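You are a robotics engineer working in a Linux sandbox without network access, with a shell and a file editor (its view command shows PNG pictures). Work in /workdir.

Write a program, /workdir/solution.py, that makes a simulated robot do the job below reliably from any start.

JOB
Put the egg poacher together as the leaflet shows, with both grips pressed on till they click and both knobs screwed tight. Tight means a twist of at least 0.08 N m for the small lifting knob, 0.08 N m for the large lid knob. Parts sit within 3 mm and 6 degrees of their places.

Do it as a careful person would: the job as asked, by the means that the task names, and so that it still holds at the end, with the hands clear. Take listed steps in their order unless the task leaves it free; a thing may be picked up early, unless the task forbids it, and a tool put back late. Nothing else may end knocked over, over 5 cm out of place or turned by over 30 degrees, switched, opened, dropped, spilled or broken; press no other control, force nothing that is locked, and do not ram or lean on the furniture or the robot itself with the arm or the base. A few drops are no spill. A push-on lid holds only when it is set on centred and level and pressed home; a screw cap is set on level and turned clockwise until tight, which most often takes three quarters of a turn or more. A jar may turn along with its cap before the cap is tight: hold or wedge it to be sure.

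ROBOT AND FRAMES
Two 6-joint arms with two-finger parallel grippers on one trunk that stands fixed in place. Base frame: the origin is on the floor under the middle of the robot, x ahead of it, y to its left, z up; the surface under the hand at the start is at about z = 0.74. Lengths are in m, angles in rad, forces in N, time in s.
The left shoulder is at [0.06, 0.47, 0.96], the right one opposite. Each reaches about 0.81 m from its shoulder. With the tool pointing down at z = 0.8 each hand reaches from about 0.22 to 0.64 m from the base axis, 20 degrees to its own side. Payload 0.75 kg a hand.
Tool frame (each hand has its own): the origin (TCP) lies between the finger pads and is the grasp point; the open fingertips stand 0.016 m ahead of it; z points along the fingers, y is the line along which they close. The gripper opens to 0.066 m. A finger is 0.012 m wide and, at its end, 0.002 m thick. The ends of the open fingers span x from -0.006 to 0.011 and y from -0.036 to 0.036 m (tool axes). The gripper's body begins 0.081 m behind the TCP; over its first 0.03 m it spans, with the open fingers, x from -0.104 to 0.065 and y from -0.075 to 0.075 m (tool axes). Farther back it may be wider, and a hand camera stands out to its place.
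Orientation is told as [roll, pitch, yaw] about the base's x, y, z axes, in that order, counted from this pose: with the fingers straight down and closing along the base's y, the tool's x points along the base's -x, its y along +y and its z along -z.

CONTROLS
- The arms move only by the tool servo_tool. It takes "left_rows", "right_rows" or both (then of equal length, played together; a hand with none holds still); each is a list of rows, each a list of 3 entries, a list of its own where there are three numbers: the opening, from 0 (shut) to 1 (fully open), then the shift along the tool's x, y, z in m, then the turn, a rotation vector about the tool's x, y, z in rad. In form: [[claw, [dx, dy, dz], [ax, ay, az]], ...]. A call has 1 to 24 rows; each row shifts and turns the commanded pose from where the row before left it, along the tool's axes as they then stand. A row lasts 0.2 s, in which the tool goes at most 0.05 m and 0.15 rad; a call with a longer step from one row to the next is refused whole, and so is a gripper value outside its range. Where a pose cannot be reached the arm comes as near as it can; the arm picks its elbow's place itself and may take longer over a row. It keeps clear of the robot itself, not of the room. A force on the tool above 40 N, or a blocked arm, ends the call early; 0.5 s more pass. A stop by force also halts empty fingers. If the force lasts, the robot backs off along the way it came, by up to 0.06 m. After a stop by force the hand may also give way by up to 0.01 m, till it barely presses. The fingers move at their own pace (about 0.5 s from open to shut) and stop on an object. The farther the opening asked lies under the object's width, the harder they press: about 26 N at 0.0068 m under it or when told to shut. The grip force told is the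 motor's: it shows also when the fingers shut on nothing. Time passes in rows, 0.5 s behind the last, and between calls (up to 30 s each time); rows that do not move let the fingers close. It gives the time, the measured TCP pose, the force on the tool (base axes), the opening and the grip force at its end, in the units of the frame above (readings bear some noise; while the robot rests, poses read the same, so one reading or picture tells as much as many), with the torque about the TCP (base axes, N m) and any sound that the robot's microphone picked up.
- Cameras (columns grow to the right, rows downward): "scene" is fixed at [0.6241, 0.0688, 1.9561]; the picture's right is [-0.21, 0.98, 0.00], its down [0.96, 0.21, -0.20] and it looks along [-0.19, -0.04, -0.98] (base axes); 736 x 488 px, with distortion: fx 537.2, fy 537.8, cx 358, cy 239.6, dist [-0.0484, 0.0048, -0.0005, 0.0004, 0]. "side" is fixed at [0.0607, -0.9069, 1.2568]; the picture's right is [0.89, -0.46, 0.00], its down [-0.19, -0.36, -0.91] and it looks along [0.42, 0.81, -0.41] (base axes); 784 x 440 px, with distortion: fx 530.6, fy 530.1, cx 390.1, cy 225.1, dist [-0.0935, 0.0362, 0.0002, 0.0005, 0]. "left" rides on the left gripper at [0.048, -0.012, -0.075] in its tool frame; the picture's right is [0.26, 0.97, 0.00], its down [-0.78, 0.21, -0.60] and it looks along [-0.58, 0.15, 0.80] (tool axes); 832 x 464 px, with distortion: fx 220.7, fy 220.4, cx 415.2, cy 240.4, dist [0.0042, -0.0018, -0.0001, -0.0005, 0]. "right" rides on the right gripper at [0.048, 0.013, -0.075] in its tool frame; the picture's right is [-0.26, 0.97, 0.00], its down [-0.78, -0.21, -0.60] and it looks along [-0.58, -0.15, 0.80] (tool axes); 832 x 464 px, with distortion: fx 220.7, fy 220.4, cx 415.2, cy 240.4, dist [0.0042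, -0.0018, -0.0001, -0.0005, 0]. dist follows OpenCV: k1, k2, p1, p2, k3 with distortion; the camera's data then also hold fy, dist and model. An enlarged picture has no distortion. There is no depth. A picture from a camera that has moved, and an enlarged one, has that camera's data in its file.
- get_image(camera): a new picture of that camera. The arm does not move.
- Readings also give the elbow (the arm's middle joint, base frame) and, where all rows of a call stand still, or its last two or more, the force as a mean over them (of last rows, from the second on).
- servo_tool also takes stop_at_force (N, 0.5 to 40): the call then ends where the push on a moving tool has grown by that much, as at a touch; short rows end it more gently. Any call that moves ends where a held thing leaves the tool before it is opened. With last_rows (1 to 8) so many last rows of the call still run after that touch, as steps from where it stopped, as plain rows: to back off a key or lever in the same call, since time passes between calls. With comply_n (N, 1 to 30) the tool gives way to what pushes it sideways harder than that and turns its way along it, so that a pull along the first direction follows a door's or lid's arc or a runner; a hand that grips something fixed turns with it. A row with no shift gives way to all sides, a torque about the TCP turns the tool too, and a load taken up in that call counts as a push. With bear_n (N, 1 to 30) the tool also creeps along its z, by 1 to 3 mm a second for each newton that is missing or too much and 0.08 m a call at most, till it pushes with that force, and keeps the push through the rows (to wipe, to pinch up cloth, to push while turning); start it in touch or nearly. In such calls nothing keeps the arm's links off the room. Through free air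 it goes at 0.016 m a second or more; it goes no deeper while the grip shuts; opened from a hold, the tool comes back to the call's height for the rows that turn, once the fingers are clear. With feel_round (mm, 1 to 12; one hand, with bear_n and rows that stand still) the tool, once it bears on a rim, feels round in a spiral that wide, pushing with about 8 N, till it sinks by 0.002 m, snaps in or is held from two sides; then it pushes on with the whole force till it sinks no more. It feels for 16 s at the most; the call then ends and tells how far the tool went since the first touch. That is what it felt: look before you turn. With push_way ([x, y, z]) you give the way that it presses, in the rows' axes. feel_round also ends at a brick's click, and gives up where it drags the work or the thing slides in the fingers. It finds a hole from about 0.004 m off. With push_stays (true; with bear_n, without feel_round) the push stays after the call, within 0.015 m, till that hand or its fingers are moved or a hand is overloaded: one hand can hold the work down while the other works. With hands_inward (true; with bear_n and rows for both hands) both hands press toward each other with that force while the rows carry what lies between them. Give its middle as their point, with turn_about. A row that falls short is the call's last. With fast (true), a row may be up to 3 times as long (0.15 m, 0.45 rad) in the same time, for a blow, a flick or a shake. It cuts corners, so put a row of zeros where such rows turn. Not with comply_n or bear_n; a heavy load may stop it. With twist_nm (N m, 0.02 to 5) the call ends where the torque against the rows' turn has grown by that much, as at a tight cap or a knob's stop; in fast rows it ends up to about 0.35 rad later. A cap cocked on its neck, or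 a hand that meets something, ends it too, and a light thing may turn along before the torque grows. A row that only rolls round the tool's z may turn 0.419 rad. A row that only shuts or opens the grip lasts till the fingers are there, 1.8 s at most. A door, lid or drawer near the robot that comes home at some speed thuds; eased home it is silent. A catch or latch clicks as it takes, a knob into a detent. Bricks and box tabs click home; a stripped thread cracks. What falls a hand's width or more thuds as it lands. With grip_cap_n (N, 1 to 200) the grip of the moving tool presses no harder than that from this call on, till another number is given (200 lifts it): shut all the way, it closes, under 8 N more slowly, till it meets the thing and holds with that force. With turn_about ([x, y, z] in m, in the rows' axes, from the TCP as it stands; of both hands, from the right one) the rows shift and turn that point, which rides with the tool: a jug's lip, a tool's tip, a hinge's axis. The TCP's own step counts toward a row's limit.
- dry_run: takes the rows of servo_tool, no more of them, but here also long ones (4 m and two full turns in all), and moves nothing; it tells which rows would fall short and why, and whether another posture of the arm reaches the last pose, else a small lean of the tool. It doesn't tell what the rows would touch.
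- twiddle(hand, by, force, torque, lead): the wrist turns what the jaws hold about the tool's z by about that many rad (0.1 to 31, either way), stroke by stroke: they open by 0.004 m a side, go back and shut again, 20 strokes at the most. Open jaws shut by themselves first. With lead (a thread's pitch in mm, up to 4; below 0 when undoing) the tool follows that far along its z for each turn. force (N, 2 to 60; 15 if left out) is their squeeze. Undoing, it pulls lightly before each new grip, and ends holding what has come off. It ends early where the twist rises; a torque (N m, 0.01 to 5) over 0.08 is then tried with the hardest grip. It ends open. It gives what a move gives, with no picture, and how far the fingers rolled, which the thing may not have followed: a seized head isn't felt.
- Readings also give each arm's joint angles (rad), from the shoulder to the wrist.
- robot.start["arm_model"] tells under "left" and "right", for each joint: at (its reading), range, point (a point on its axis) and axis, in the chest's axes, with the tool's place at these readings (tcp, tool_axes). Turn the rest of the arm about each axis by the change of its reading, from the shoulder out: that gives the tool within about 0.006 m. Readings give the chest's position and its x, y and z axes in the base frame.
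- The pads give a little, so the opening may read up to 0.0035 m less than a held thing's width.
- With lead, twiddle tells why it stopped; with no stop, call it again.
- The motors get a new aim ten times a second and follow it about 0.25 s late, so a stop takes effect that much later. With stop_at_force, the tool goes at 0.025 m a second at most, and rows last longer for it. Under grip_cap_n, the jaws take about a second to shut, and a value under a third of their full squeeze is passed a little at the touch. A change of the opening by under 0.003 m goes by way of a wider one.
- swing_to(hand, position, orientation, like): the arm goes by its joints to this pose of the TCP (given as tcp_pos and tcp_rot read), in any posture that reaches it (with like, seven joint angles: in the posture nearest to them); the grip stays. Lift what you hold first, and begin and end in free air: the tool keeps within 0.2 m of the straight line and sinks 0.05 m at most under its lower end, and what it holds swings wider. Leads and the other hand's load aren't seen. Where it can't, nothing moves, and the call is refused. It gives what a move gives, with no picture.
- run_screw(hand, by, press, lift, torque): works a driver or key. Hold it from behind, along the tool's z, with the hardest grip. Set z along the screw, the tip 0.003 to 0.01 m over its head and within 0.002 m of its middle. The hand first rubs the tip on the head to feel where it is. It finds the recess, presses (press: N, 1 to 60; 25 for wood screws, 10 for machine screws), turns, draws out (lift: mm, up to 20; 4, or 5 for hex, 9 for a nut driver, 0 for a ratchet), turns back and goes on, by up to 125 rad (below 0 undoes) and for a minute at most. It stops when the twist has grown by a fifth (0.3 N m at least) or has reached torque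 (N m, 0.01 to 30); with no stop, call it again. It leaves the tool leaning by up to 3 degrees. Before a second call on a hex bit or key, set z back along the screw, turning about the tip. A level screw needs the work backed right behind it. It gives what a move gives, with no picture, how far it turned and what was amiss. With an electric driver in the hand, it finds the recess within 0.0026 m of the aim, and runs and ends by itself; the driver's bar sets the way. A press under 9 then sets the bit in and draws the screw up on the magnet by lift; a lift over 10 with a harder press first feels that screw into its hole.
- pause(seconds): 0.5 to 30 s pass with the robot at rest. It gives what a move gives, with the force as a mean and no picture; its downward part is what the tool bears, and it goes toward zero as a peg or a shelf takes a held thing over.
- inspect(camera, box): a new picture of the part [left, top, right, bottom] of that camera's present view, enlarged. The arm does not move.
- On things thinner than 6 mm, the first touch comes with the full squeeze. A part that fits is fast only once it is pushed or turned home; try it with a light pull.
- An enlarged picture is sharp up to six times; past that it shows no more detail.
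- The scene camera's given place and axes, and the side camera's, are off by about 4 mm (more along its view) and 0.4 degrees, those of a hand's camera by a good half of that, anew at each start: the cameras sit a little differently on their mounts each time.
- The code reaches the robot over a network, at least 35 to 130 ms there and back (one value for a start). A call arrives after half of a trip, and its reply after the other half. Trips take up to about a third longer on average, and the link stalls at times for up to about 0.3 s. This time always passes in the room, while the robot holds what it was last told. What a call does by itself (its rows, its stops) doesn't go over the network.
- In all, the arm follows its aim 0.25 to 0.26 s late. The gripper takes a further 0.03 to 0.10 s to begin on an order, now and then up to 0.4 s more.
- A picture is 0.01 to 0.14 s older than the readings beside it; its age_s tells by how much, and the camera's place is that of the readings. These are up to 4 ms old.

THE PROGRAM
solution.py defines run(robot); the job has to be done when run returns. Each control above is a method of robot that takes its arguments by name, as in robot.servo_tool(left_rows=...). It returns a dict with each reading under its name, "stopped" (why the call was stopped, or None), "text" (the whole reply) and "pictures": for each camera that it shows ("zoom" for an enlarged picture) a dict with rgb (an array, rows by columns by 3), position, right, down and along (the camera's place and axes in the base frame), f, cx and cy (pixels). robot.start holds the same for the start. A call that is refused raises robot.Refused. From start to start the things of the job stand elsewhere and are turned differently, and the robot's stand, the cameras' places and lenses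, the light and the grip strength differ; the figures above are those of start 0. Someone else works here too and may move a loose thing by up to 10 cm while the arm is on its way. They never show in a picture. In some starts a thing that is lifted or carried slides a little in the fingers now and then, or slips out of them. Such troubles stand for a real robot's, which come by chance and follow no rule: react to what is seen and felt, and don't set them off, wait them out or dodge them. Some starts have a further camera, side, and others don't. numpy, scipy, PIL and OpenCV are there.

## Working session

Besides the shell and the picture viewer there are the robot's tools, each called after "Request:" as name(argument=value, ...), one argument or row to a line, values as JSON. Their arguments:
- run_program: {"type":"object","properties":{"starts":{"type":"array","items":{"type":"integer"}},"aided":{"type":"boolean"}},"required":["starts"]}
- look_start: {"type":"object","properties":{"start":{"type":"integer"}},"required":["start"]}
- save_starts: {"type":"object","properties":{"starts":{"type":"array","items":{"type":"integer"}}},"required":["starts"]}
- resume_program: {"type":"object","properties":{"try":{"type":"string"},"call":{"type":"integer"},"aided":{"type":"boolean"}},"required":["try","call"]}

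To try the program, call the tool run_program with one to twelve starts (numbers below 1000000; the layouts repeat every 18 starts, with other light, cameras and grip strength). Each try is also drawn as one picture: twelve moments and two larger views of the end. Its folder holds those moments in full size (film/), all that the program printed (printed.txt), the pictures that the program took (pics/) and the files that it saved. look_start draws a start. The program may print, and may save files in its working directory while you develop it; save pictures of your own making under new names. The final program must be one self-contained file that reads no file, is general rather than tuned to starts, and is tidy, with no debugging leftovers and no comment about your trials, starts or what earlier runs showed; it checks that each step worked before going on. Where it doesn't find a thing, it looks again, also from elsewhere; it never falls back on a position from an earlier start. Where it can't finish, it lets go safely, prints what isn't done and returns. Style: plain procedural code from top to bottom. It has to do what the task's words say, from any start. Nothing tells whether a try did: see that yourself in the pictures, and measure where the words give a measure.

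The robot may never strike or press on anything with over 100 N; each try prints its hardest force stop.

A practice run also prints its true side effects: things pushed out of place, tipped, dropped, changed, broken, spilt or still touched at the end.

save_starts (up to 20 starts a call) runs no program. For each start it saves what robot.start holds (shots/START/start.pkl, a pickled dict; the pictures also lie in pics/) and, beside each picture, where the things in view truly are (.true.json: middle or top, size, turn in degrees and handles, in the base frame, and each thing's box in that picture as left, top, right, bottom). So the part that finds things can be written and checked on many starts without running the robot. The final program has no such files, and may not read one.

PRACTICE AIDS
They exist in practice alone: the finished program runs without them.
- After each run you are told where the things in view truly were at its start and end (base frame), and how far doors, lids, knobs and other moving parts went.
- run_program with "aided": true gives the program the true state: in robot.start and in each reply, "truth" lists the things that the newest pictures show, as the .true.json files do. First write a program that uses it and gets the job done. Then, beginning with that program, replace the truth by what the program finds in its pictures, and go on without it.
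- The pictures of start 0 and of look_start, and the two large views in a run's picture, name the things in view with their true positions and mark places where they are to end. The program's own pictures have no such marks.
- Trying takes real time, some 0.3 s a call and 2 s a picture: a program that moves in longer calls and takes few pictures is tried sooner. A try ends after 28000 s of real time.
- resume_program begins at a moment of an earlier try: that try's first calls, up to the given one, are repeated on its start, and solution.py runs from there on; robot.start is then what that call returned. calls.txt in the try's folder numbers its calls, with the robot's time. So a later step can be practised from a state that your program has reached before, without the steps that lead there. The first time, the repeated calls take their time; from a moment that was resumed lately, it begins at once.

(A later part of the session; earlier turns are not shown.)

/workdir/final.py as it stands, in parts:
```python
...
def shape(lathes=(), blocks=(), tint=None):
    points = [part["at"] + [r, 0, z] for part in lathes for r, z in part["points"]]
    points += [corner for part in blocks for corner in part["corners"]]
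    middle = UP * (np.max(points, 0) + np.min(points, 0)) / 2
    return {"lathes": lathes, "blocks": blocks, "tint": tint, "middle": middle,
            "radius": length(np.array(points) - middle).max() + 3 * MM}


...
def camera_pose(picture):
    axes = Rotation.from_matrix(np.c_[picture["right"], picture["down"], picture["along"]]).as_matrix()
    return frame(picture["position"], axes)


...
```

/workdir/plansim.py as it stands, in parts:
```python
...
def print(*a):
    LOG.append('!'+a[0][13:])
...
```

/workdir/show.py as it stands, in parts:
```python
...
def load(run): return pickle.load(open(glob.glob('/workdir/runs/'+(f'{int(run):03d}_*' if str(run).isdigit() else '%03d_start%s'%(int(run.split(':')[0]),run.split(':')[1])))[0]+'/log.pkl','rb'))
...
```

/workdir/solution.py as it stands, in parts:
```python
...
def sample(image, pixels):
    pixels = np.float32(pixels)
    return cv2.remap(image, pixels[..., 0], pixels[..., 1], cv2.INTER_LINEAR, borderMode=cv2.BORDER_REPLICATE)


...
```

Request:
run_program(
  starts=[349249,865473,155404],
)

```text
start 349249: the program ran to its end; ended at 1099 s after 724 calls; force stops 0; side effects: none; picture: runs/044_start349249/film.png
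truly, at the start (base frame, m): poaching pan middle [0.523, 0.018, 0.784], turned -88.0 degrees; cup plate middle [0.544, 0.419, 0.764], turned 77.0 degrees; poaching cup middle [0.329, 0.386, 0.776], turned -119.0 degrees; poaching cup middle [0.342, 0.227, 0.776], turned 92.0 degrees; poaching cup middle [0.346, 0.127, 0.776], turned 92.0 degrees; poaching cup middle [0.307, 0.011, 0.776], turned 86.0 degrees; poaching cup middle [0.439, -0.21, 0.776], turned 102.0 degrees; poaching cup middle [0.348, -0.288, 0.776], turned 16.0 degrees; poacher lid middle [0.557, -0.395, 0.787], turned -84.0 degrees; pan grip middle [0.313, 0.513, 0.751], turned -99.0 degrees; pan grip middle [0.333, -0.461, 0.758], turned -177.0 degrees; small lifting knob middle [0.284, 0.099, 0.753], turned 110.0 degrees; large lid knob middle [0.383, -0.372, 0.766], turned 96.0 degrees; long beech board middle [0.478, 0.017, 0.746], turned -88.0 degrees
truly, at the end (base frame, m): poaching pan middle [0.51, 0.024, 0.784], turned -87.0 degrees; cup plate middle [0.509, 0.025, 0.811], turned -87.0 degrees; poaching cup middle [0.586, 0.03, 0.799], turned 3.0 degrees; poaching cup middle [0.544, 0.092, 0.799], turned 63.0 degrees; poaching cup middle [0.551, -0.039, 0.799], turned -57.0 degrees; poaching cup middle [0.474, -0.042, 0.799], turned -118.0 degrees; poaching cup middle [0.468, 0.088, 0.799], turned 122.0 degrees; poaching cup middle [0.435, 0.02, 0.799], turned -176.0 degrees; poacher lid middle [0.51, 0.025, 0.844], turned -106.0 degrees; pan grip middle [0.502, 0.174, 0.814], turned 93.0 degrees; pan grip middle [0.519, -0.126, 0.814], turned -87.0 degrees; small lifting knob middle [0.509, 0.025, 0.827], turned -147.0 degrees; large lid knob middle [0.51, 0.025, 0.884], turned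 30.0 degrees; long beech board middle [0.478, 0.017, 0.746], turned -88.0 degrees
The poacher is put together.

start 865473: the program ran to its end; ended at 1048 s after 727 calls; force stops 0; side effects: none; picture: runs/044_start865473/film.png
truly, at the start (base frame, m): poaching pan middle [0.565, 0.025, 0.784], turned -90.0 degrees; cup plate middle [0.592, 0.437, 0.764], turned -178.0 degrees; poaching cup middle [0.392, 0.304, 0.776], turned -61.0 degrees; poaching cup middle [0.519, 0.26, 0.776], turned -98.0 degrees; poaching cup middle [0.358, 0.177, 0.776], turned 126.0 degrees; poaching cup middle [0.392, -0.09, 0.776], turned -90.0 degrees; poaching cup middle [0.371, -0.197, 0.776], turned -30.0 degrees; poaching cup middle [0.392, -0.29, 0.776], turned -90.0 degrees; poacher lid middle [0.605, -0.347, 0.787], turned -101.0 degrees; pan grip middle [0.356, 0.497, 0.753], turned -59.0 degrees; pan grip middle [0.373, -0.447, 0.758], turned -60.0 degrees; small lifting knob middle [0.618, 0.225, 0.765], turned -92.0 degrees; large lid knob middle [0.354, -0.005, 0.766], turned 14.0 degrees; long beech board middle [0.52, 0.025, 0.746], turned -90.0 degrees
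truly, at the end (base frame, m): poaching pan middle [0.554, 0.03, 0.784], turned -91.0 degrees; cup plate middle [0.554, 0.03, 0.811], turned 89.0 degrees; poaching cup middle [0.594, 0.094, 0.799], turned 58.0 degrees; poaching cup middle [0.518, 0.096, 0.799], turned 119.0 degrees; poaching cup middle [0.63, 0.029, 0.799], turned -2.0 degrees; poaching cup middle [0.479, 0.033, 0.799], turned 179.0 degrees; poaching cup middle [0.514, -0.035, 0.799], turned -122.0 degrees; poaching cup middle [0.59, -0.036, 0.799], turned -61.0 degrees; poacher lid middle [0.553, 0.031, 0.844], turned -125.0 degrees; pan grip middle [0.556, 0.18, 0.814], turned -91.0 degrees; pan grip middle [0.551, -0.12, 0.814], turned 89.0 degrees; small lifting knob middle [0.554, 0.03, 0.827], turned -168.0 degrees; large lid knob middle [0.553, 0.031, 0.884], turned -38.0 degrees
The poacher is put together.

start 155404: the program ran to its end; ended at 996 s after 657 calls; force stops 0; side effects: none; picture: runs/044_start155404/film.png
truly, at the start (base frame, m): poaching pan middle [0.522, 0.021, 0.784], turned -92.0 degrees; cup plate middle [0.587, 0.421, 0.764], turned -50.0 degrees; poaching cup middle [0.36, 0.342, 0.776], turned 88.0 degrees; poaching cup middle [0.357, 0.242, 0.776], turned 88.0 degrees; poaching cup middle [0.329, 0.15, 0.776], turned 18.0 degrees; poaching cup middle [0.345, -0.088, 0.776], turned -92.0 degrees; poaching cup middle [0.342, -0.187, 0.776], turned -92.0 degrees; poaching cup middle [0.338, -0.287, 0.776], turned -92.0 degrees; poacher lid middle [0.511, -0.297, 0.787], turned -92.0 degrees; pan grip middle [0.376, 0.486, 0.761], turned 157.0 degrees; pan grip middle [0.338, -0.377, 0.763], turned -92.0 degrees; small lifting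 knob middle [0.323, 0.052, 0.765], turned -26.0 degrees; large lid knob middle [0.346, -0.008, 0.766], turned -92.0 degrees; long beech board middle [0.477, 0.023, 0.746], turned -92.0 degrees
truly, at the end (base frame, m): poaching pan middle [0.512, 0.025, 0.784], turned -93.0 degrees; cup plate middle [0.512, 0.026, 0.811], turned 147.0 degrees; poaching cup middle [0.478, 0.093, 0.799], turned 117.0 degrees; poaching cup middle [0.553, 0.09, 0.799], turned 56.0 degrees; poaching cup middle [0.588, 0.023, 0.799], turned -2.0 degrees; poaching cup middle [0.473, -0.037, 0.799], turned -123.0 degrees; poaching cup middle [0.436, 0.03, 0.799], turned 177.0 degrees; poaching cup middle [0.547, -0.041, 0.799], turned -62.0 degrees; poacher lid middle [0.512, 0.027, 0.844], turned -146.0 degrees; pan grip middle [0.52, 0.175, 0.814], turned 86.0 degrees; pan grip middle [0.504, -0.124, 0.814], turned 87.0 degrees; small lifting knob middle [0.512, 0.026, 0.827], turned -134.0 degrees; large lid knob middle [0.512, 0.027, 0.884], turned -147.0 degrees; long beech board middle [0.477, 0.023, 0.746], turned -92.0 degrees
The poacher is put together.
```

```bash
cd /workdir && cp final_v13.py solution.py; for s in 349249 865473 155404; do echo == $s; grep -E "MISHAP|UNDER|REVIEW|FINAL|MISS grip|STRAY|plate left|torque grew" runs/044_start$s/dbg.txt | cut -c1-150 ; done
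```

```text
== 349249
[64 97s] MISS grip 1 [ 0.08 -0.05  0.11  0.17] heard: snap
[102 151s] MISS grip 2 [0.17 0.04 0.17 0.  ] heard: snap
[102 151s] PLAN plate left cost 0.7 pitch 30
[281 492s]   >> servo_tool stopped in row 17 (left hand): the torque grew by the amount asked; the commanded pose is now the measured one []
[286 504s]   >> servo_tool stopped in row 4 (left hand): the torque grew by the amount asked; the commanded pose is now the measured one []
[311 534s] plate left 0.5 [0.53 0.07 0.08 0.48]
[479 744s] plate left -0.2 [1.22 0.04 0.05 0.15]
[499 773s] plate left -0.4 [1.15 0.12 0.09 0.42]
[535 817s] STRAY 2.1
[542 822s] REVIEW [0.3 0.3 0.2 0.1] [ 2.  -0.   0.2  0.5] [0.8 0.2 0.2 1. ] [1.3 0.3 0.2 0. ] [0.8 0.1 0.  0.5] [ 0.7 -0.2  0.8  1.2]
[542 822s] STRAY 2.4
[574 868s] UNDER 0.93 0.4 0.94 1.9 0.95 0.8 0.86 1.3 0.91 0.8 0.93 0.7
[714 1084s]   >> servo_tool stopped in row 7 (left hand): the torque grew by the amount asked; the commanded pose is now the measured one []
[718 1090s]   >> servo_tool stopped in row 4 (left hand): the torque grew by the amount asked; the commanded pose is now the measured one []
[724 1099s] FINAL plate [ 1.1 -0.   0.1  0.5]; lid [1.2 0.2 0.2 5.1]; grip 1 [0.3 0.2 0.5 0.1]; grip 2 [0.1 0.7 0.4 0.1]; cup 1 [ 0.6 -0.1  0.1  0.2];
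== 865473
[67 103s] MISS grip 1 [ 0.09 -0.    0.1   0.05] heard: snap
[169 237s] MISS grip 2 [ 0.07 -0.05  0.1   0.09] heard: snap
[169 237s] PLAN plate left cost 0.9 pitch 35
[347 550s]   >> servo_tool stopped in row 5 (left hand): the torque grew by the amount asked; the commanded pose is now the measured one []
[352 556s]   >> servo_tool stopped in row 4 (left hand): the torque grew by the amount asked; the commanded pose is now the measured one []
[376 583s] plate left -0.2 [1.06 0.06 0.04 0.24]
[552 796s] plate left -0.3 [0.34 0.07 0.07 0.3 ]
[588 837s] STRAY 2.3
[595 842s] REVIEW [0.9 0.2 0.2 0. ] [0.5 0.1 0.3 0.3] [0.7 0.  0.3 0.1] [1.  0.3 0.1 0.2] [1.8 0.  0.5 0.7] [0.8 0.2 0.3 0.9]
[595 842s] STRAY 2.3
[629 887s] UNDER 0.95 0.7 0.93 0.5 0.94 0.5 0.97 1.1 0.91 1.8 0.95 0.8
[716 1033s]   >> servo_tool stopped in row 5 (left hand): the torque grew by the amount asked; the commanded pose is now the measured one []
[721 1039s]   >> servo_tool stopped in row 4 (left hand): the torque grew by the amount asked; the commanded pose is now the measured one []
[727 1048s] FINAL plate [0.5 0.  0.1 0.3]; lid [1.4 0.2 0.1 2.1]; grip 1 [0.3 0.4 0.3 0.1]; grip 2 [0.3 0.4 0.2 0. ]; cup 1 [ 0.7 -0.   0.1  0.2]; cup
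== 155404
[67 104s] MISS grip 1 [0.07 0.01 0.06 0.16] heard: snap
[119 169s] MISS grip 2 [ 0.06 -0.25  0.16  0.05] heard: snap
[119 169s] PLAN plate left cost 0.6 pitch 30
[275 474s]   >> servo_tool stopped in row 4 (left hand): the torque grew by the amount asked; the commanded pose is now the measured one []
[280 480s]   >> servo_tool stopped in row 4 (left hand): the torque grew by the amount asked; the commanded pose is now the measured one []
[456 697s] plate left -0.3 [1.56 0.07 0.12 0.32]
[471 713s] plate left -0.2 [0.88 0.11 0.06 0.17]
[512 762s] STRAY 2.8
[531 790s] plate left 0.1 [0.91 0.07 0.28 0.16]
[534 792s] STRAY 2.5
[541 797s] REVIEW [0.8 0.5 0.4 0. ] [0.9 0.4 0.3 1.5] [0.3 0.2 0.3 1.9] [ 2.  -0.1  0.2  0.5] [0.8 0.3 0.7 0.2] [ 0.5 -0.1  0.4  0.8]
[541 797s] STRAY 2.6
[572 840s] UNDER 0.95 0.8 0.98 1.0 0.88 0.1 0.90 2.0 0.95 0.8 0.91 0.4
[646 980s]   >> servo_tool stopped in row 7 (left hand): the torque grew by the amount asked; the commanded pose is now the measured one []
[651 987s]   >> servo_tool stopped in row 3 (left hand): the torque grew by the amount asked; the commanded pose is now the measured one []
[657 996s] FINAL plate [1.  0.  0.2 0.2]; lid [1.2 0.2 0.2 0.9]; grip 1 [0.3 0.2 0.6 0.5]; grip 2 [0.1 0.7 0.2 0.1]; cup 1 [ 0.6 -0.   0.2  0.1]; cup 
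```

```bash
cd /workdir && python3 - <<'EOF'
import glob,cv2,numpy as np,re,json
d='runs/043_start349249'
fs=[f for f in sorted(glob.glob(d+'/pics/*zoom*.png')) if json.load(open(f[:-4]+'.json'))['position'][2]>1.4]
fs=[f for f in fs if 270<int(re.search(r'/(\d+)_[^/]*$',f)[1])<850]
print(len(fs))
fs=[fs[int(i)] for i in np.linspace(0,len(fs)-1,24)]
ims=[]
for f in fs:
    im=cv2.imread(f); h,w=im.shape[:2]; im=cv2.resize(im[:,(w-h)//2:(w+h)//2],(250,250)); cv2.putText(im,f.split('/')[-1][:3],(5,20),0,0.6,(0,255,255),2); ims.append(im)
cv2.imwrite('v/slow043.png',np.vstack([np.hstack(ims[i:i+6]) for i in range(0,24,6)]))
EOF
```

```text
87
```

View /workdir/v/slow043.png

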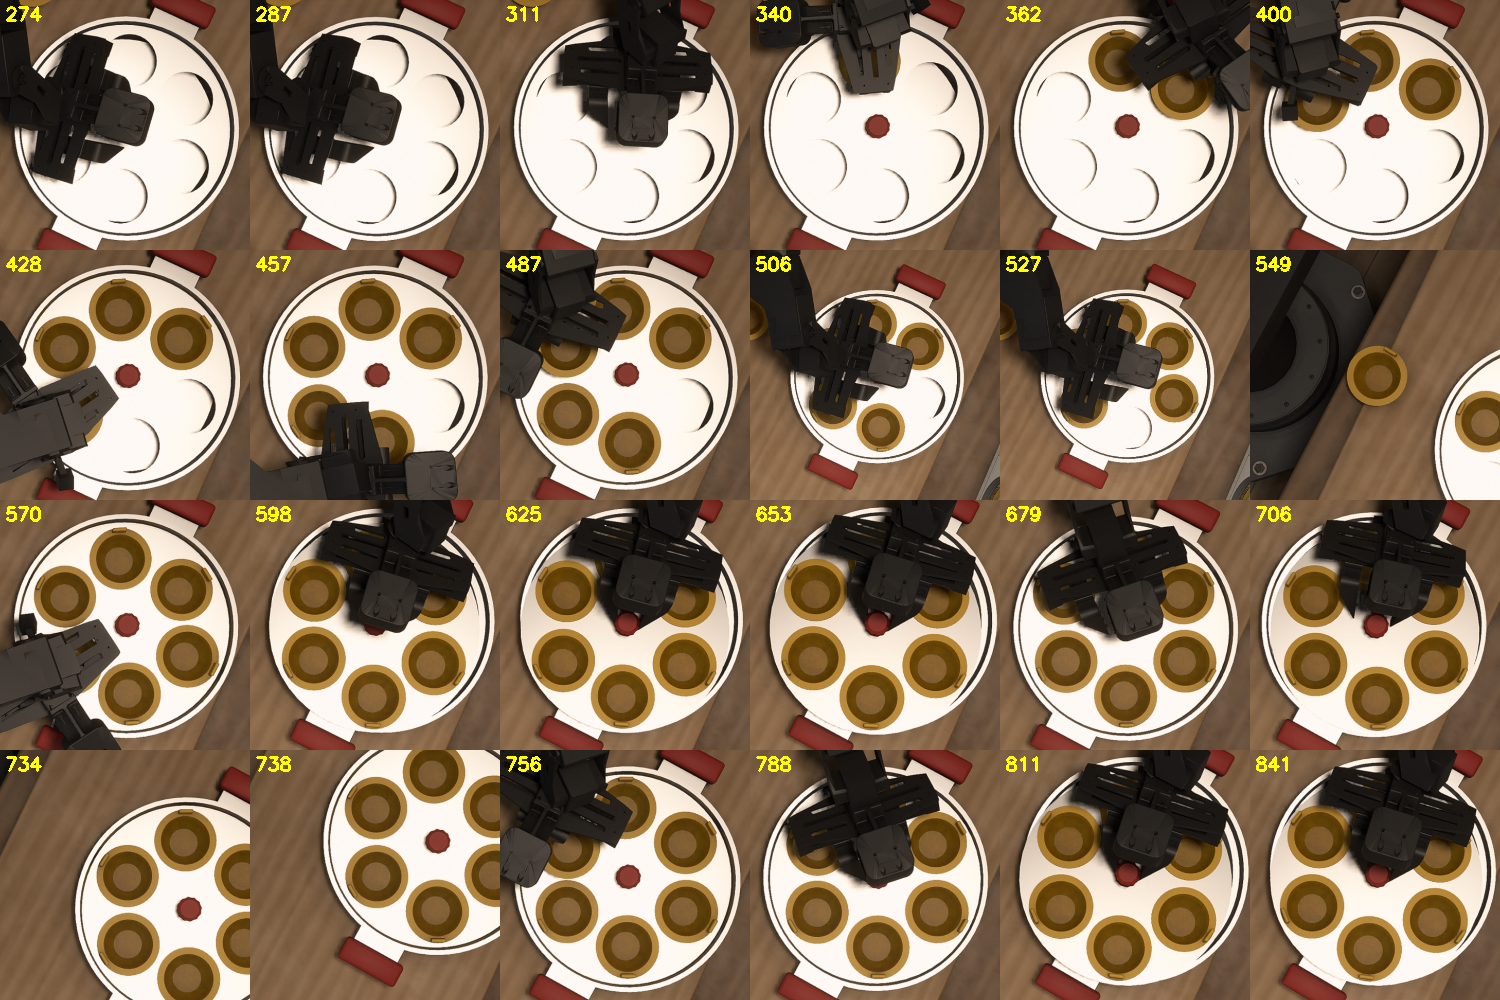

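```bash
cd /workdir && cmp solution.py runs/043_start12528/solution.py && echo same; df -h . | tail -1; python3 - <<'EOF'
import random,glob,re
tried={int(re.search(r'start(\d+)',d)[1]) for d in glob.glob('runs/*_start*')}|{int(d.split('/')[1]) for d in glob.glob('shots/*') if d.split('/')[1].isdigit()}
todo=[1,3,8,14,16,17]; todo+=random.sample([k for k in range(18) if k not in todo],6)
out=[random.randrange(100,55555)*18+k for k in todo]
print(out,todo,tried&set(out))
EOF
```

```text
same
/dev/vda        252G   47G   35G  58% /
[296389, 500259, 217412, 454964, 520090, 676241, 962219, 883640, 258502, 503105, 962169, 732846] [1, 3, 8, 14, 16, 17, 11, 2, 4, 5, 15, 12] set()
```

Request:
run_program(
  starts=[296389,500259,217412,454964,520090,676241,962219,883640,258502,503105,962169,732846],
)

```text
start 296389: the program ran to its end; ended at 1096 s after 733 calls; force stops 0; side effects: none; picture: runs/045_start296389/film.png
truly, at the start (base frame, m): poaching pan middle [0.508, 0.005, 0.784], turned -90.0 degrees; cup plate middle [0.483, 0.431, 0.764], turned 87.0 degrees; poaching cup middle [0.298, 0.341, 0.776], turned 153.0 degrees; poaching cup middle [0.336, 0.222, 0.776], turned 90.0 degrees; poaching cup middle [0.336, 0.122, 0.776], turned 90.0 degrees; poaching cup middle [0.334, -0.109, 0.776], turned -90.0 degrees; poaching cup middle [0.333, -0.209, 0.776], turned -90.0 degrees; poaching cup middle [0.332, -0.309, 0.776], turned -90.0 degrees; poacher lid middle [0.538, -0.396, 0.787], turned -20.0 degrees; pan grip middle [0.31, 0.437, 0.763], turned 13.0 degrees; pan grip middle [0.271, -0.474, 0.751], turned -174.0 degrees; small lifting knob middle [0.316, 0.021, 0.765], turned 178.0 degrees; large lid knob middle [0.332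, -0.029, 0.766], turned -90.0 degrees; long beech board middle [0.463, 0.005, 0.746], turned -90.0 degrees
truly, at the end (base frame, m): poaching pan middle [0.5, 0.006, 0.784], turned -91.0 degrees; cup plate middle [0.5, 0.007, 0.811], turned -91.0 degrees; poaching cup middle [0.463, 0.074, 0.799], turned 119.0 degrees; poaching cup middle [0.54, 0.072, 0.799], turned 60.0 degrees; poaching cup middle [0.574, 0.005, 0.799], turned -1.0 degrees; poaching cup middle [0.459, -0.057, 0.799], turned -122.0 degrees; poaching cup middle [0.536, -0.058, 0.799], turned -62.0 degrees; poaching cup middle [0.425, 0.01, 0.799], turned 178.0 degrees; poacher lid middle [0.499, 0.007, 0.844], turned -50.0 degrees; pan grip middle [0.504, 0.156, 0.814], turned -92.0 degrees; pan grip middle [0.496, -0.144, 0.814], turned 89.0 degrees; small lifting knob middle [0.5, 0.007, 0.827], turned 71.0 degrees; large lid knob middle [0.499, 0.007, 0.884], turned -88.0 degrees; long beech board middle [0.463, 0.005, 0.746], turned -90.0 degrees
Trying again: the cup 2 is not where it was.
The poacher is put together.

start 500259: the program ran to its end; ended at 901 s after 606 calls; force stops 0; side effects: none; picture: runs/045_start500259/film.png
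truly, at the start (base frame, m): poaching pan middle [0.528, 0.062, 0.784], turned -93.0 degrees; cup plate middle [0.537, 0.404, 0.764], turned 104.0 degrees; poaching cup middle [0.342, 0.34, 0.776], turned 90.0 degrees; poaching cup middle [0.342, 0.24, 0.776], turned 90.0 degrees; poaching cup middle [0.342, 0.14, 0.776], turned 90.0 degrees; poaching cup middle [0.342, -0.09, 0.776], turned -90.0 degrees; poaching cup middle [0.342, -0.19, 0.776], turned -90.0 degrees; poaching cup middle [0.358, -0.294, 0.776], turned 153.0 degrees; poacher lid middle [0.587, -0.364, 0.785], turned -104.0 degrees; pan grip middle [0.346, 0.53, 0.751], turned -75.0 degrees; pan grip middle [0.355, -0.48, 0.751], turned 140.0 degrees; small lifting knob middle [0.34, 0.061, 0.765], turned -90.0 degrees; large lid knob middle [0.51, -0.157, 0.766], turned 93.0 degrees; long beech board middle [0.47, 0.025, 0.746], turned -90.0 degrees
truly, at the end (base frame, m): poaching pan middle [0.521, 0.061, 0.784], turned -94.0 degrees; cup plate middle [0.52, 0.061, 0.811], turned -34.0 degrees; poaching cup middle [0.562, 0.124, 0.799], turned 55.0 degrees; poaching cup middle [0.487, 0.13, 0.799], turned 117.0 degrees; poaching cup middle [0.595, 0.057, 0.799], turned -3.0 degrees; poaching cup middle [0.477, -0.001, 0.799], turned -125.0 degrees; poaching cup middle [0.553, -0.007, 0.799], turned -64.0 degrees; poaching cup middle [0.445, 0.067, 0.799], turned 176.0 degrees; poacher lid middle [0.52, 0.062, 0.844], turned -68.0 degrees; pan grip middle [0.53, 0.211, 0.814], turned -94.0 degrees; pan grip middle [0.512, -0.089, 0.814], turned -94.0 degrees; small lifting knob middle [0.52, 0.061, 0.827], turned 101.0 degrees; large lid knob middle [0.52, 0.062, 0.884], turned 23.0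 degrees; long beech board middle [0.47, 0.025, 0.746], turned -90.0 degrees
The poacher is put together.

start 217412: the program ran to its end; ended at 986 s after 695 calls; force stops 0; side effects: none; picture: runs/045_start217412/film.png
truly, at the start (base frame, m): poaching pan middle [0.524, 0.062, 0.784], turned -90.0 degrees; cup plate middle [0.599, 0.44, 0.764], turned 86.0 degrees; poaching cup middle [0.351, 0.377, 0.776], turned 90.0 degrees; poaching cup middle [0.337, 0.276, 0.776], turned 106.0 degrees; poaching cup middle [0.351, 0.177, 0.776], turned 90.0 degrees; poaching cup middle [0.351, -0.053, 0.776], turned -90.0 degrees; poaching cup middle [0.351, -0.153, 0.776], turned -90.0 degrees; poaching cup middle [0.351, -0.253, 0.776], turned -90.0 degrees; poacher lid middle [0.529, -0.309, 0.787], turned -1.0 degrees; pan grip middle [0.377, 0.487, 0.763], turned 178.0 degrees; pan grip middle [0.314, -0.406, 0.759], turned 131.0 degrees; small lifting knob middle [0.278, -0.066, 0.753], turned 89.0 degrees; large lid knob middle [0.312, 0.042, 0.766], turned 43.0 degrees; long beech board middle [0.479, 0.062, 0.746], turned -90.0 degrees
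truly, at the end (base frame, m): poaching pan middle [0.519, 0.064, 0.784], turned -90.0 degrees; cup plate middle [0.519, 0.065, 0.811], turned -90.0 degrees; poaching cup middle [0.596, 0.066, 0.799], turned -1.0 degrees; poaching cup middle [0.557, 0.131, 0.799], turned 61.0 degrees; poaching cup middle [0.558, -0.001, 0.799], turned -60.0 degrees; poaching cup middle [0.444, 0.066, 0.799], turned 179.0 degrees; poaching cup middle [0.48, 0.131, 0.799], turned 120.0 degrees; poaching cup middle [0.482, 0.0, 0.799], turned -120.0 degrees; poacher lid middle [0.518, 0.066, 0.844], turned -72.0 degrees; pan grip middle [0.519, 0.214, 0.814], turned -90.0 degrees; pan grip middle [0.52, -0.086, 0.814], turned -90.0 degrees; small lifting knob middle [0.519, 0.065, 0.827], turned -30.0 degrees; large lid knob middle [0.518, 0.066, 0.884], turned -29.0 degrees; long beech board middle [0.479, 0.062, 0.746], turned -90.0 degrees
The poacher is put together.

start 454964: the program ran to its end; ended at 1111 s after 720 calls; force stops 0; side effects: none; picture: runs/045_start454964/film.png
truly, at the start (base frame, m): poaching pan middle [0.565, 0.025, 0.784], turned -90.0 degrees; cup plate middle [0.628, 0.394, 0.764], turned -13.0 degrees; poaching cup middle [0.392, 0.34, 0.776], turned 90.0 degrees; poaching cup middle [0.392, 0.24, 0.776], turned 90.0 degrees; poaching cup middle [0.354, 0.15, 0.776], turned -77.0 degrees; poaching cup middle [0.392, -0.09, 0.776], turned -90.0 degrees; poaching cup middle [0.392, -0.19, 0.776], turned -90.0 degrees; poaching cup middle [0.373, -0.282, 0.776], turned 111.0 degrees; poacher lid middle [0.594, -0.294, 0.787], turned -171.0 degrees; pan grip middle [0.446, 0.433, 0.763], turned -158.0 degrees; pan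 grip middle [0.37, -0.476, 0.751], turned 85.0 degrees; small lifting knob middle [0.335, 0.036, 0.753], turned 165.0 degrees; large lid knob middle [0.39, -0.011, 0.766], turned -90.0 degrees; long beech board middle [0.52, 0.025, 0.746], turned -90.0 degrees
truly, at the end (base frame, m): poaching pan middle [0.552, -0.01, 0.784], turned -85.0 degrees; cup plate middle [0.551, -0.01, 0.811], turned -145.0 degrees; poaching cup middle [0.583, 0.059, 0.799], turned 64.0 degrees; poaching cup middle [0.509, 0.054, 0.799], turned 125.0 degrees; poaching cup middle [0.627, -0.004, 0.799], turned 5.0 degrees; poaching cup middle [0.519, -0.078, 0.799], turned -116.0 degrees; poaching cup middle [0.594, -0.072, 0.799], turned -56.0 degrees; poaching cup middle [0.476, -0.016, 0.799], turned -176.0 degrees; poacher lid middle [0.55, -0.011, 0.844], turned -83.0 degrees; pan grip middle [0.539, 0.139, 0.814], turned -86.0 degrees; pan grip middle [0.565, -0.159, 0.814], turned -85.0 degrees; small lifting knob middle [0.551, -0.01, 0.827], turned 66.0 degrees; large lid knob middle [0.55, -0.011, 0.884], turned -76.0 degrees
Trying again: the cup 3 is not where it was.
Trying again: stopped in row 12 (right hand): the held thing left the tool; the commanded pose is now the measured one.
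Trying again: the pan is not where it should be.
The poacher is put together.

start 520090: the program ran to its end; ended at 1046 s after 670 calls; force stops 0; side effects: none; picture: runs/045_start520090/film.png
truly, at the start (base frame, m): poaching pan middle [0.511, 0.002, 0.784], turned -91.0 degrees; cup plate middle [0.571, 0.297, 0.764], turned 91.0 degrees; poaching cup middle [0.394, 0.501, 0.764], turned -113.0 degrees; poaching cup middle [0.342, 0.22, 0.776], turned 89.0 degrees; poaching cup middle [0.34, 0.12, 0.776], turned 89.0 degrees; poaching cup middle [0.336, -0.11, 0.776], turned -91.0 degrees; poaching cup middle [0.335, -0.21, 0.776], turned -91.0 degrees; poaching cup middle [0.305, -0.311, 0.776], turned 112.0 degrees; poacher lid middle [0.537, -0.337, 0.787], turned -179.0 degrees; pan grip middle [0.37, 0.388, 0.763], turned -177.0 degrees; pan grip middle [0.29, -0.434, 0.763], turned -93.0 degrees; small lifting knob middle [0.355, 0.303, 0.765], turned 158.0 degrees; large lid knob middle [0.336, -0.031, 0.766], turned -91.0 degrees; long beech board middle [0.466, 0.003, 0.746], turned -91.0 degrees
truly, at the end (base frame, m): poaching pan middle [0.507, 0.003, 0.784], turned -90.0 degrees; cup plate middle [0.507, 0.003, 0.811], turned -91.0 degrees; poaching cup middle [0.545, 0.067, 0.799], turned 58.0 degrees; poaching cup middle [0.47, 0.069, 0.799], turned 119.0 degrees; poaching cup middle [0.582, 0.003, 0.799], turned 0.0 degrees; poaching cup middle [0.468, -0.062, 0.799], turned -123.0 degrees; poaching cup middle [0.543, -0.063, 0.799], turned -61.0 degrees; poaching cup middle [0.431, 0.003, 0.799], turned -180.0 degrees; poacher lid middle [0.506, 0.005, 0.844], turned 135.0 degrees; pan grip middle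 [0.508, 0.153, 0.814], turned -91.0 degrees; pan grip middle [0.506, -0.147, 0.814], turned 90.0 degrees; small lifting knob middle [0.507, 0.003, 0.827], turned 83.0 degrees; large lid knob middle [0.506, 0.005, 0.884], turned -94.0 degrees; long beech board middle [0.466, 0.003, 0.746], turned -91.0 degrees
Trying again: the cup 2 is not where it was.
The poacher is put together.

start 676241: the program ran to its end; ended at 1039 s after 665 calls; force stops 0; side effects: none; picture: runs/045_start676241/film.png
truly, at the start (base frame, m): poaching pan middle [0.515, 0.025, 0.784], turned -90.0 degrees; cup plate middle [0.567, 0.384, 0.764], turned 178.0 degrees; poaching cup middle [0.321, 0.408, 0.776], turned 86.0 degrees; poaching cup middle [0.342, 0.24, 0.776], turned 90.0 degrees; poaching cup middle [0.33, 0.132, 0.776], turned -99.0 degrees; poaching cup middle [0.342, -0.09, 0.776], turned -90.0 degrees; poaching cup middle [0.31, -0.18, 0.776], turned 98.0 degrees; poaching cup middle [0.311, -0.288, 0.776], turned -140.0 degrees; poacher lid middle [0.527, -0.362, 0.787], turned 4.0 degrees; pan grip middle [0.391, 0.499, 0.758], turned -58.0 degrees; pan grip middle [0.308, -0.441, 0.759], turned -155.0 degrees; small lifting knob middle [0.528, 0.22, 0.765], turned 166.0 degrees; large lid knob middle [0.34, -0.011, 0.766], turned -90.0 degrees; long beech board middle [0.47, 0.025, 0.746], turned -90.0 degrees
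truly, at the end (base frame, m): poaching pan middle [0.508, 0.026, 0.784], turned -89.0 degrees; cup plate middle [0.508, 0.026, 0.811], turned 91.0 degrees; poaching cup middle [0.47, 0.091, 0.799], turned 120.0 degrees; poaching cup middle [0.545, 0.092, 0.799], turned 60.0 degrees; poaching cup middle [0.584, 0.027, 0.799], turned 0.0 degrees; poaching cup middle [0.548, -0.039, 0.799], turned -59.0 degrees; poaching cup middle [0.434, 0.025, 0.799], turned -180.0 degrees; poaching cup middle [0.472, -0.04, 0.799], turned -119.0 degrees; poacher lid middle [0.509, 0.026, 0.844], turned -18.0 degrees; pan grip middle [0.506, 0.176, 0.814], turned -89.0 degrees; pan grip middle [0.511, -0.124, 0.814], turned -89.0 degrees; small lifting knob middle [0.508, 0.026, 0.827], turned 107.0 degrees; large lid knob middle [0.509, 0.026, 0.884], turned -114.0 degrees; long beech board middle [0.47, 0.025, 0.746], turned -90.0 degrees
Trying again: stopped in row 1 (left hand): the held thing left the tool; the commanded pose is now the measured one.
The poacher is put together.

start 962219: the program ran to its end; ended at 1046 s after 699 calls; force stops 0; side effects: none; picture: runs/045_start962219/film.png
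truly, at the start (base frame, m): poaching pan middle [0.528, 0.006, 0.784], turned -89.0 degrees; cup plate middle [0.561, 0.317, 0.764], turned -9.0 degrees; poaching cup middle [0.351, 0.319, 0.776], turned 91.0 degrees; poaching cup middle [0.329, 0.217, 0.776], turned -32.0 degrees; poaching cup middle [0.354, 0.119, 0.776], turned 91.0 degrees; poaching cup middle [0.356, -0.111, 0.776], turned -89.0 degrees; poaching cup middle [0.329, -0.483, 0.764], turned -123.0 degrees; poaching cup middle [0.358, -0.311, 0.776], turned -89.0 degrees; poacher lid middle [0.578, -0.343, 0.787], turned 7.0 degrees; pan grip middle [0.338, 0.424, 0.763], turned 137.0 degrees; pan grip middle [0.326, -0.198, 0.763], turned 3.0 degrees; small lifting knob middle [0.352, 0.04, 0.765], turned -89.0 degrees; large lid knob middle [0.33, -0.032, 0.766], turned -59.0 degrees; long beech board middle [0.483, 0.005, 0.746], turned -89.0 degrees
truly, at the end (base frame, m): poaching pan middle [0.523, 0.006, 0.784], turned -89.0 degrees; cup plate middle [0.523, 0.008, 0.811], turned -89.0 degrees; poaching cup middle [0.56, 0.074, 0.799], turned 60.0 degrees; poaching cup middle [0.599, 0.01, 0.799], turned 1.0 degrees; poaching cup middle [0.484, 0.072, 0.799], turned 122.0 degrees; poaching cup middle [0.486, -0.058, 0.799], turned -118.0 degrees; poaching cup middle [0.562, -0.057, 0.799], turned -58.0 degrees; poaching cup middle [0.446, 0.006, 0.799], turned -179.0 degrees; poacher lid middle [0.524, 0.007, 0.844], turned 69.0 degrees; pan grip middle [0.52, 0.156, 0.814], turned -89.0 degrees; pan grip middle [0.527, -0.144, 0.814], turned -89.0 degrees; small lifting knob middle [0.523, 0.008, 0.827], turned 136.0 degrees; large lid knob middle [0.524, 0.007, 0.884], turned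 -32.0 degrees
Trying again: stopped in row 12 (left hand): the held thing left the tool; the commanded pose is now the measured one.
The poacher is put together.

start 883640: the program ran to its end; ended at 990 s after 687 calls; force stops 0; side effects: none; picture: runs/045_start883640/film.png
truly, at the start (base frame, m): poaching pan middle [0.554, 0.006, 0.784], turned 82.0 degrees; cup plate middle [0.562, 0.35, 0.764], turned 94.0 degrees; poaching cup middle [0.319, 0.497, 0.764], turned -32.0 degrees; poaching cup middle [0.335, 0.214, 0.776], turned 92.0 degrees; poaching cup middle [0.338, 0.114, 0.776], turned 92.0 degrees; poaching cup middle [0.349, -0.071, 0.776], turned 165.0 degrees; poaching cup middle [0.347, -0.216, 0.776], turned -88.0 degrees; poaching cup middle [0.35, -0.316, 0.776], turned -88.0 degrees; poacher lid middle [0.581, -0.385, 0.786], turned 116.0 degrees; pan grip middle [0.391, 0.383, 0.763], turned 55.0 degrees; pan grip middle [0.327, -0.431, 0.763], turned -33.0 degrees; small lifting knob middle [0.344, 0.293, 0.765], turned 74.0 degrees; large lid knob middle [0.319, 0.029, 0.766], turned 58.0 degrees; long beech board middle [0.469, 0.002, 0.746], turned -88.0 degrees
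truly, at the end (base frame, m): poaching pan middle [0.543, 0.012, 0.784], turned 82.0 degrees; cup plate middle [0.542, 0.012, 0.811], turned 22.0 degrees; poaching cup middle [0.589, 0.072, 0.799], turned 52.0 degrees; poaching cup middle [0.516, 0.084, 0.799], turned 111.0 degrees; poaching cup middle [0.617, 0.001, 0.799], turned -8.0 degrees; poaching cup middle [0.569, -0.058, 0.799], turned -68.0 degrees; poaching cup middle [0.496, -0.047, 0.799], turned -129.0 degrees; poaching cup middle [0.467, 0.022, 0.799], turned 173.0 degrees; poacher lid middle [0.542, 0.012, 0.844], turned -167.0 degrees; pan grip middle [0.565, 0.16, 0.814], turned -99.0 degrees; pan grip middle [0.521, -0.137, 0.814], turned 82.0 degrees; small lifting knob middle [0.542, 0.012, 0.827], turned 51.0 degrees; large lid knob middle [0.542, 0.012, 0.884], turned 25.0 degrees; long beech board middle [0.469, 0.002, 0.746], turned -88.0 degrees
The poacher is put together.

start 258502: the program ran to its end; ended at 859 s after 559 calls; force stops 0; side effects: none; picture: runs/045_start258502/film.png
truly, at the start (base frame, m): poaching pan middle [0.473, 0.077, 0.784], turned -90.0 degrees; cup plate middle [0.475, 0.392, 0.764], turned -90.0 degrees; poaching cup middle [0.299, 0.392, 0.776], turned 90.0 degrees; poaching cup middle [0.299, 0.292, 0.776], turned 90.0 degrees; poaching cup middle [0.3, 0.192, 0.776], turned 90.0 degrees; poaching cup middle [0.3, -0.038, 0.776], turned -90.0 degrees; poaching cup middle [0.3, -0.138, 0.776], turned -90.0 degrees; poaching cup middle [0.3, -0.238, 0.776], turned -90.0 degrees; poacher lid middle [0.547, -0.298, 0.785], turned -91.0 degrees; pan grip middle [0.307, 0.522, 0.763], turned -60.0 degrees; pan grip middle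 [0.363, -0.401, 0.758], turned -165.0 degrees; small lifting knob middle [0.365, -0.151, 0.765], turned -115.0 degrees; large lid knob middle [0.298, 0.041, 0.766], turned -90.0 degrees; long beech board middle [0.428, 0.077, 0.746], turned -90.0 degrees; egg poacher leaflet middle [0.757, 0.066, 0.873], turned -98.0 degrees
truly, at the end (base frame, m): poaching pan middle [0.469, 0.08, 0.784], turned -90.0 degrees; cup plate middle [0.469, 0.08, 0.811], turned -150.0 degrees; poaching cup middle [0.394, 0.08, 0.799], turned 180.0 degrees; poaching cup middle [0.508, 0.146, 0.799], turned 61.0 degrees; poaching cup middle [0.545, 0.08, 0.799], turned 0.0 degrees; poaching cup middle [0.432, 0.014, 0.799], turned -121.0 degrees; poaching cup middle [0.431, 0.145, 0.799], turned 122.0 degrees; poaching cup middle [0.507, 0.013, 0.799], turned -60.0 degrees; poacher lid middle [0.468, 0.081, 0.844], turned -9.0 degrees; pan grip middle [0.469, 0.23, 0.814], turned 90.0 degrees; pan grip middle [0.469, -0.07, 0.814], turned -90.0 degrees; small lifting knob middle [0.469, 0.08, 0.827], turned 112.0 degrees; large lid knob middle [0.468, 0.081, 0.884], turned -125.0 degrees; long beech board middle [0.428, 0.077, 0.746], turned -90.0 degrees
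The poacher is put together.

start 503105: the program ran to its end; ended at 1073 s after 712 calls; force stops 0; side effects: none; picture: runs/045_start503105/film.png
truly, at the start (base frame, m): poaching pan middle [0.565, 0.075, 0.784], turned -90.0 degrees; cup plate middle [0.595, 0.424, 0.764], turned 87.0 degrees; poaching cup middle [0.378, 0.458, 0.776], turned 151.0 degrees; poaching cup middle [0.378, 0.292, 0.776], turned 56.0 degrees; poaching cup middle [0.353, 0.148, 0.776], turned -88.0 degrees; poaching cup middle [0.392, -0.04, 0.776], turned -90.0 degrees; poaching cup middle [0.382, -0.25, 0.776], turned -17.0 degrees; poaching cup middle [0.355, -0.401, 0.764], turned 0.0 degrees; poacher lid middle [0.614, -0.295, 0.787], turned 173.0 degrees; pan grip middle [0.427, 0.563, 0.751], turned 7.0 degrees; pan grip middle [0.42, -0.167, 0.763], turned 112.0 degrees; small lifting knob middle [0.329, 0.08, 0.753], turned -102.0 degrees; large lid knob middle [0.39, 0.039, 0.766], turned -90.0 degrees; long beech board middle [0.52, 0.075, 0.746], turned -90.0 degrees
truly, at the end (base frame, m): poaching pan middle [0.559, 0.016, 0.784], turned -88.0 degrees; cup plate middle [0.559, 0.016, 0.811], turned -89.0 degrees; poaching cup middle [0.634, 0.018, 0.799], turned 1.0 degrees; poaching cup middle [0.594, 0.083, 0.799], turned 61.0 degrees; poaching cup middle [0.519, 0.08, 0.799], turned 121.0 degrees; poaching cup middle [0.483, 0.015, 0.799], turned -179.0 degrees; poaching cup middle [0.523, -0.05, 0.799], turned -120.0 degrees; poaching cup middle [0.597, -0.049, 0.799], turned -59.0 degrees; poacher lid middle [0.558, 0.017, 0.844], turned 159.0 degrees; pan grip middle [0.555, 0.166, 0.814], turned -89.0 degrees; pan grip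 middle [0.563, -0.134, 0.814], turned 92.0 degrees; small lifting knob middle [0.559, 0.016, 0.827], turned 109.0 degrees; large lid knob middle [0.558, 0.017, 0.884], turned -131.0 degrees; long beech board middle [0.52, 0.075, 0.746], turned -90.0 degrees
The poacher is put together.

start 962169: the program ran to its end; ended at 1065 s after 725 calls; force stops 0; side effects: none; picture: runs/045_start962169/film.png
truly, at the start (base frame, m): poaching pan middle [0.565, 0.025, 0.784], turned -90.0 degrees; cup plate middle [0.592, 0.437, 0.764], turned -178.0 degrees; poaching cup middle [0.392, 0.304, 0.776], turned -61.0 degrees; poaching cup middle [0.519, 0.26, 0.776], turned -98.0 degrees; poaching cup middle [0.358, 0.177, 0.776], turned 126.0 degrees; poaching cup middle [0.392, -0.09, 0.776], turned -90.0 degrees; poaching cup middle [0.371, -0.197, 0.776], turned -30.0 degrees; poaching cup middle [0.392, -0.29, 0.776], turned -90.0 degrees; poacher lid middle [0.605, -0.347, 0.787], turned -101.0 degrees; pan grip middle [0.356, 0.497, 0.753], turned -59.0 degrees; pan grip middle [0.373, -0.447, 0.758], turned -60.0 degrees; small lifting knob middle [0.618, 0.225, 0.765], turned -92.0 degrees; large lid knob middle [0.354, -0.005, 0.766], turned 14.0 degrees; long beech board middle [0.52, 0.025, 0.746], turned -90.0 degrees
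truly, at the end (base frame, m): poaching pan middle [0.555, 0.029, 0.784], turned -90.0 degrees; cup plate middle [0.554, 0.03, 0.811], turned 90.0 degrees; poaching cup middle [0.592, 0.096, 0.799], turned 61.0 degrees; poaching cup middle [0.516, 0.095, 0.799], turned 121.0 degrees; poaching cup middle [0.629, 0.031, 0.799], turned 1.0 degrees; poaching cup middle [0.515, -0.036, 0.799], turned -120.0 degrees; poaching cup middle [0.479, 0.03, 0.799], turned -180.0 degrees; poaching cup middle [0.592, -0.036, 0.799], turned -60.0 degrees; poacher lid middle [0.554, 0.029, 0.844], turned -112.0 degrees; pan grip middle [0.554, 0.179, 0.814], turned -90.0 degrees; pan grip middle [0.555, -0.121, 0.814], turned 91.0 degrees; small lifting knob middle [0.554, 0.03, 0.827], turned -167.0 degrees; large lid knob middle [0.554, 0.029, 0.884], turned -32.0 degrees
The poacher is put together.

start 732846: the program ran to its end; ended at 1043 s after 737 calls; force stops 0; side effects: none; picture: runs/045_start732846/film.png
truly, at the start (base frame, m): poaching pan middle [0.512, 0.025, 0.784], turned -89.0 degrees; cup plate middle [0.558, 0.359, 0.764], turned 6.0 degrees; poaching cup middle [0.315, 0.371, 0.776], turned 68.0 degrees; poaching cup middle [0.315, 0.259, 0.776], turned 176.0 degrees; poaching cup middle [0.323, 0.08, 0.776], turned -143.0 degrees; poaching cup middle [0.31, -0.096, 0.776], turned -3.0 degrees; poaching cup middle [0.342, -0.192, 0.776], turned -89.0 degrees; poaching cup middle [0.334, -0.288, 0.776], turned -99.0 degrees; poacher lid middle [0.528, -0.381, 0.787], turned 92.0 degrees; pan grip middle [0.351, 0.568, 0.751], turned 135.0 degrees; pan grip middle [0.315, -0.373, 0.763], turned 114.0 degrees; small lifting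 knob middle [0.42, -0.181, 0.765], turned 68.0 degrees; large lid knob middle [0.335, 0.177, 0.766], turned -79.0 degrees; long beech board middle [0.467, 0.025, 0.746], turned -89.0 degrees
truly, at the end (base frame, m): poaching pan middle [0.506, 0.024, 0.784], turned -89.0 degrees; cup plate middle [0.506, 0.025, 0.811], turned -149.0 degrees; poaching cup middle [0.542, 0.091, 0.799], turned 62.0 degrees; poaching cup middle [0.582, 0.026, 0.799], turned 1.0 degrees; poaching cup middle [0.469, 0.09, 0.799], turned 122.0 degrees; poaching cup middle [0.469, -0.041, 0.799], turned -118.0 degrees; poaching cup middle [0.43, 0.024, 0.799], turned -178.0 degrees; poaching cup middle [0.544, -0.04, 0.799], turned -59.0 degrees; poacher lid middle [0.505, 0.025, 0.844], turned 53.0 degrees; pan grip middle [0.503, 0.174, 0.814], turned 91.0 degrees; pan grip middle [0.509, -0.126, 0.814], turned 91.0 degrees; small lifting knob middle [0.506, 0.025, 0.827], turned -84.0 degrees; large lid knob middle [0.505, 0.025, 0.884], turned -52.0 degrees; long beech board middle [0.467, 0.025, 0.746], turned -89.0 degrees
The poacher is put together.
```

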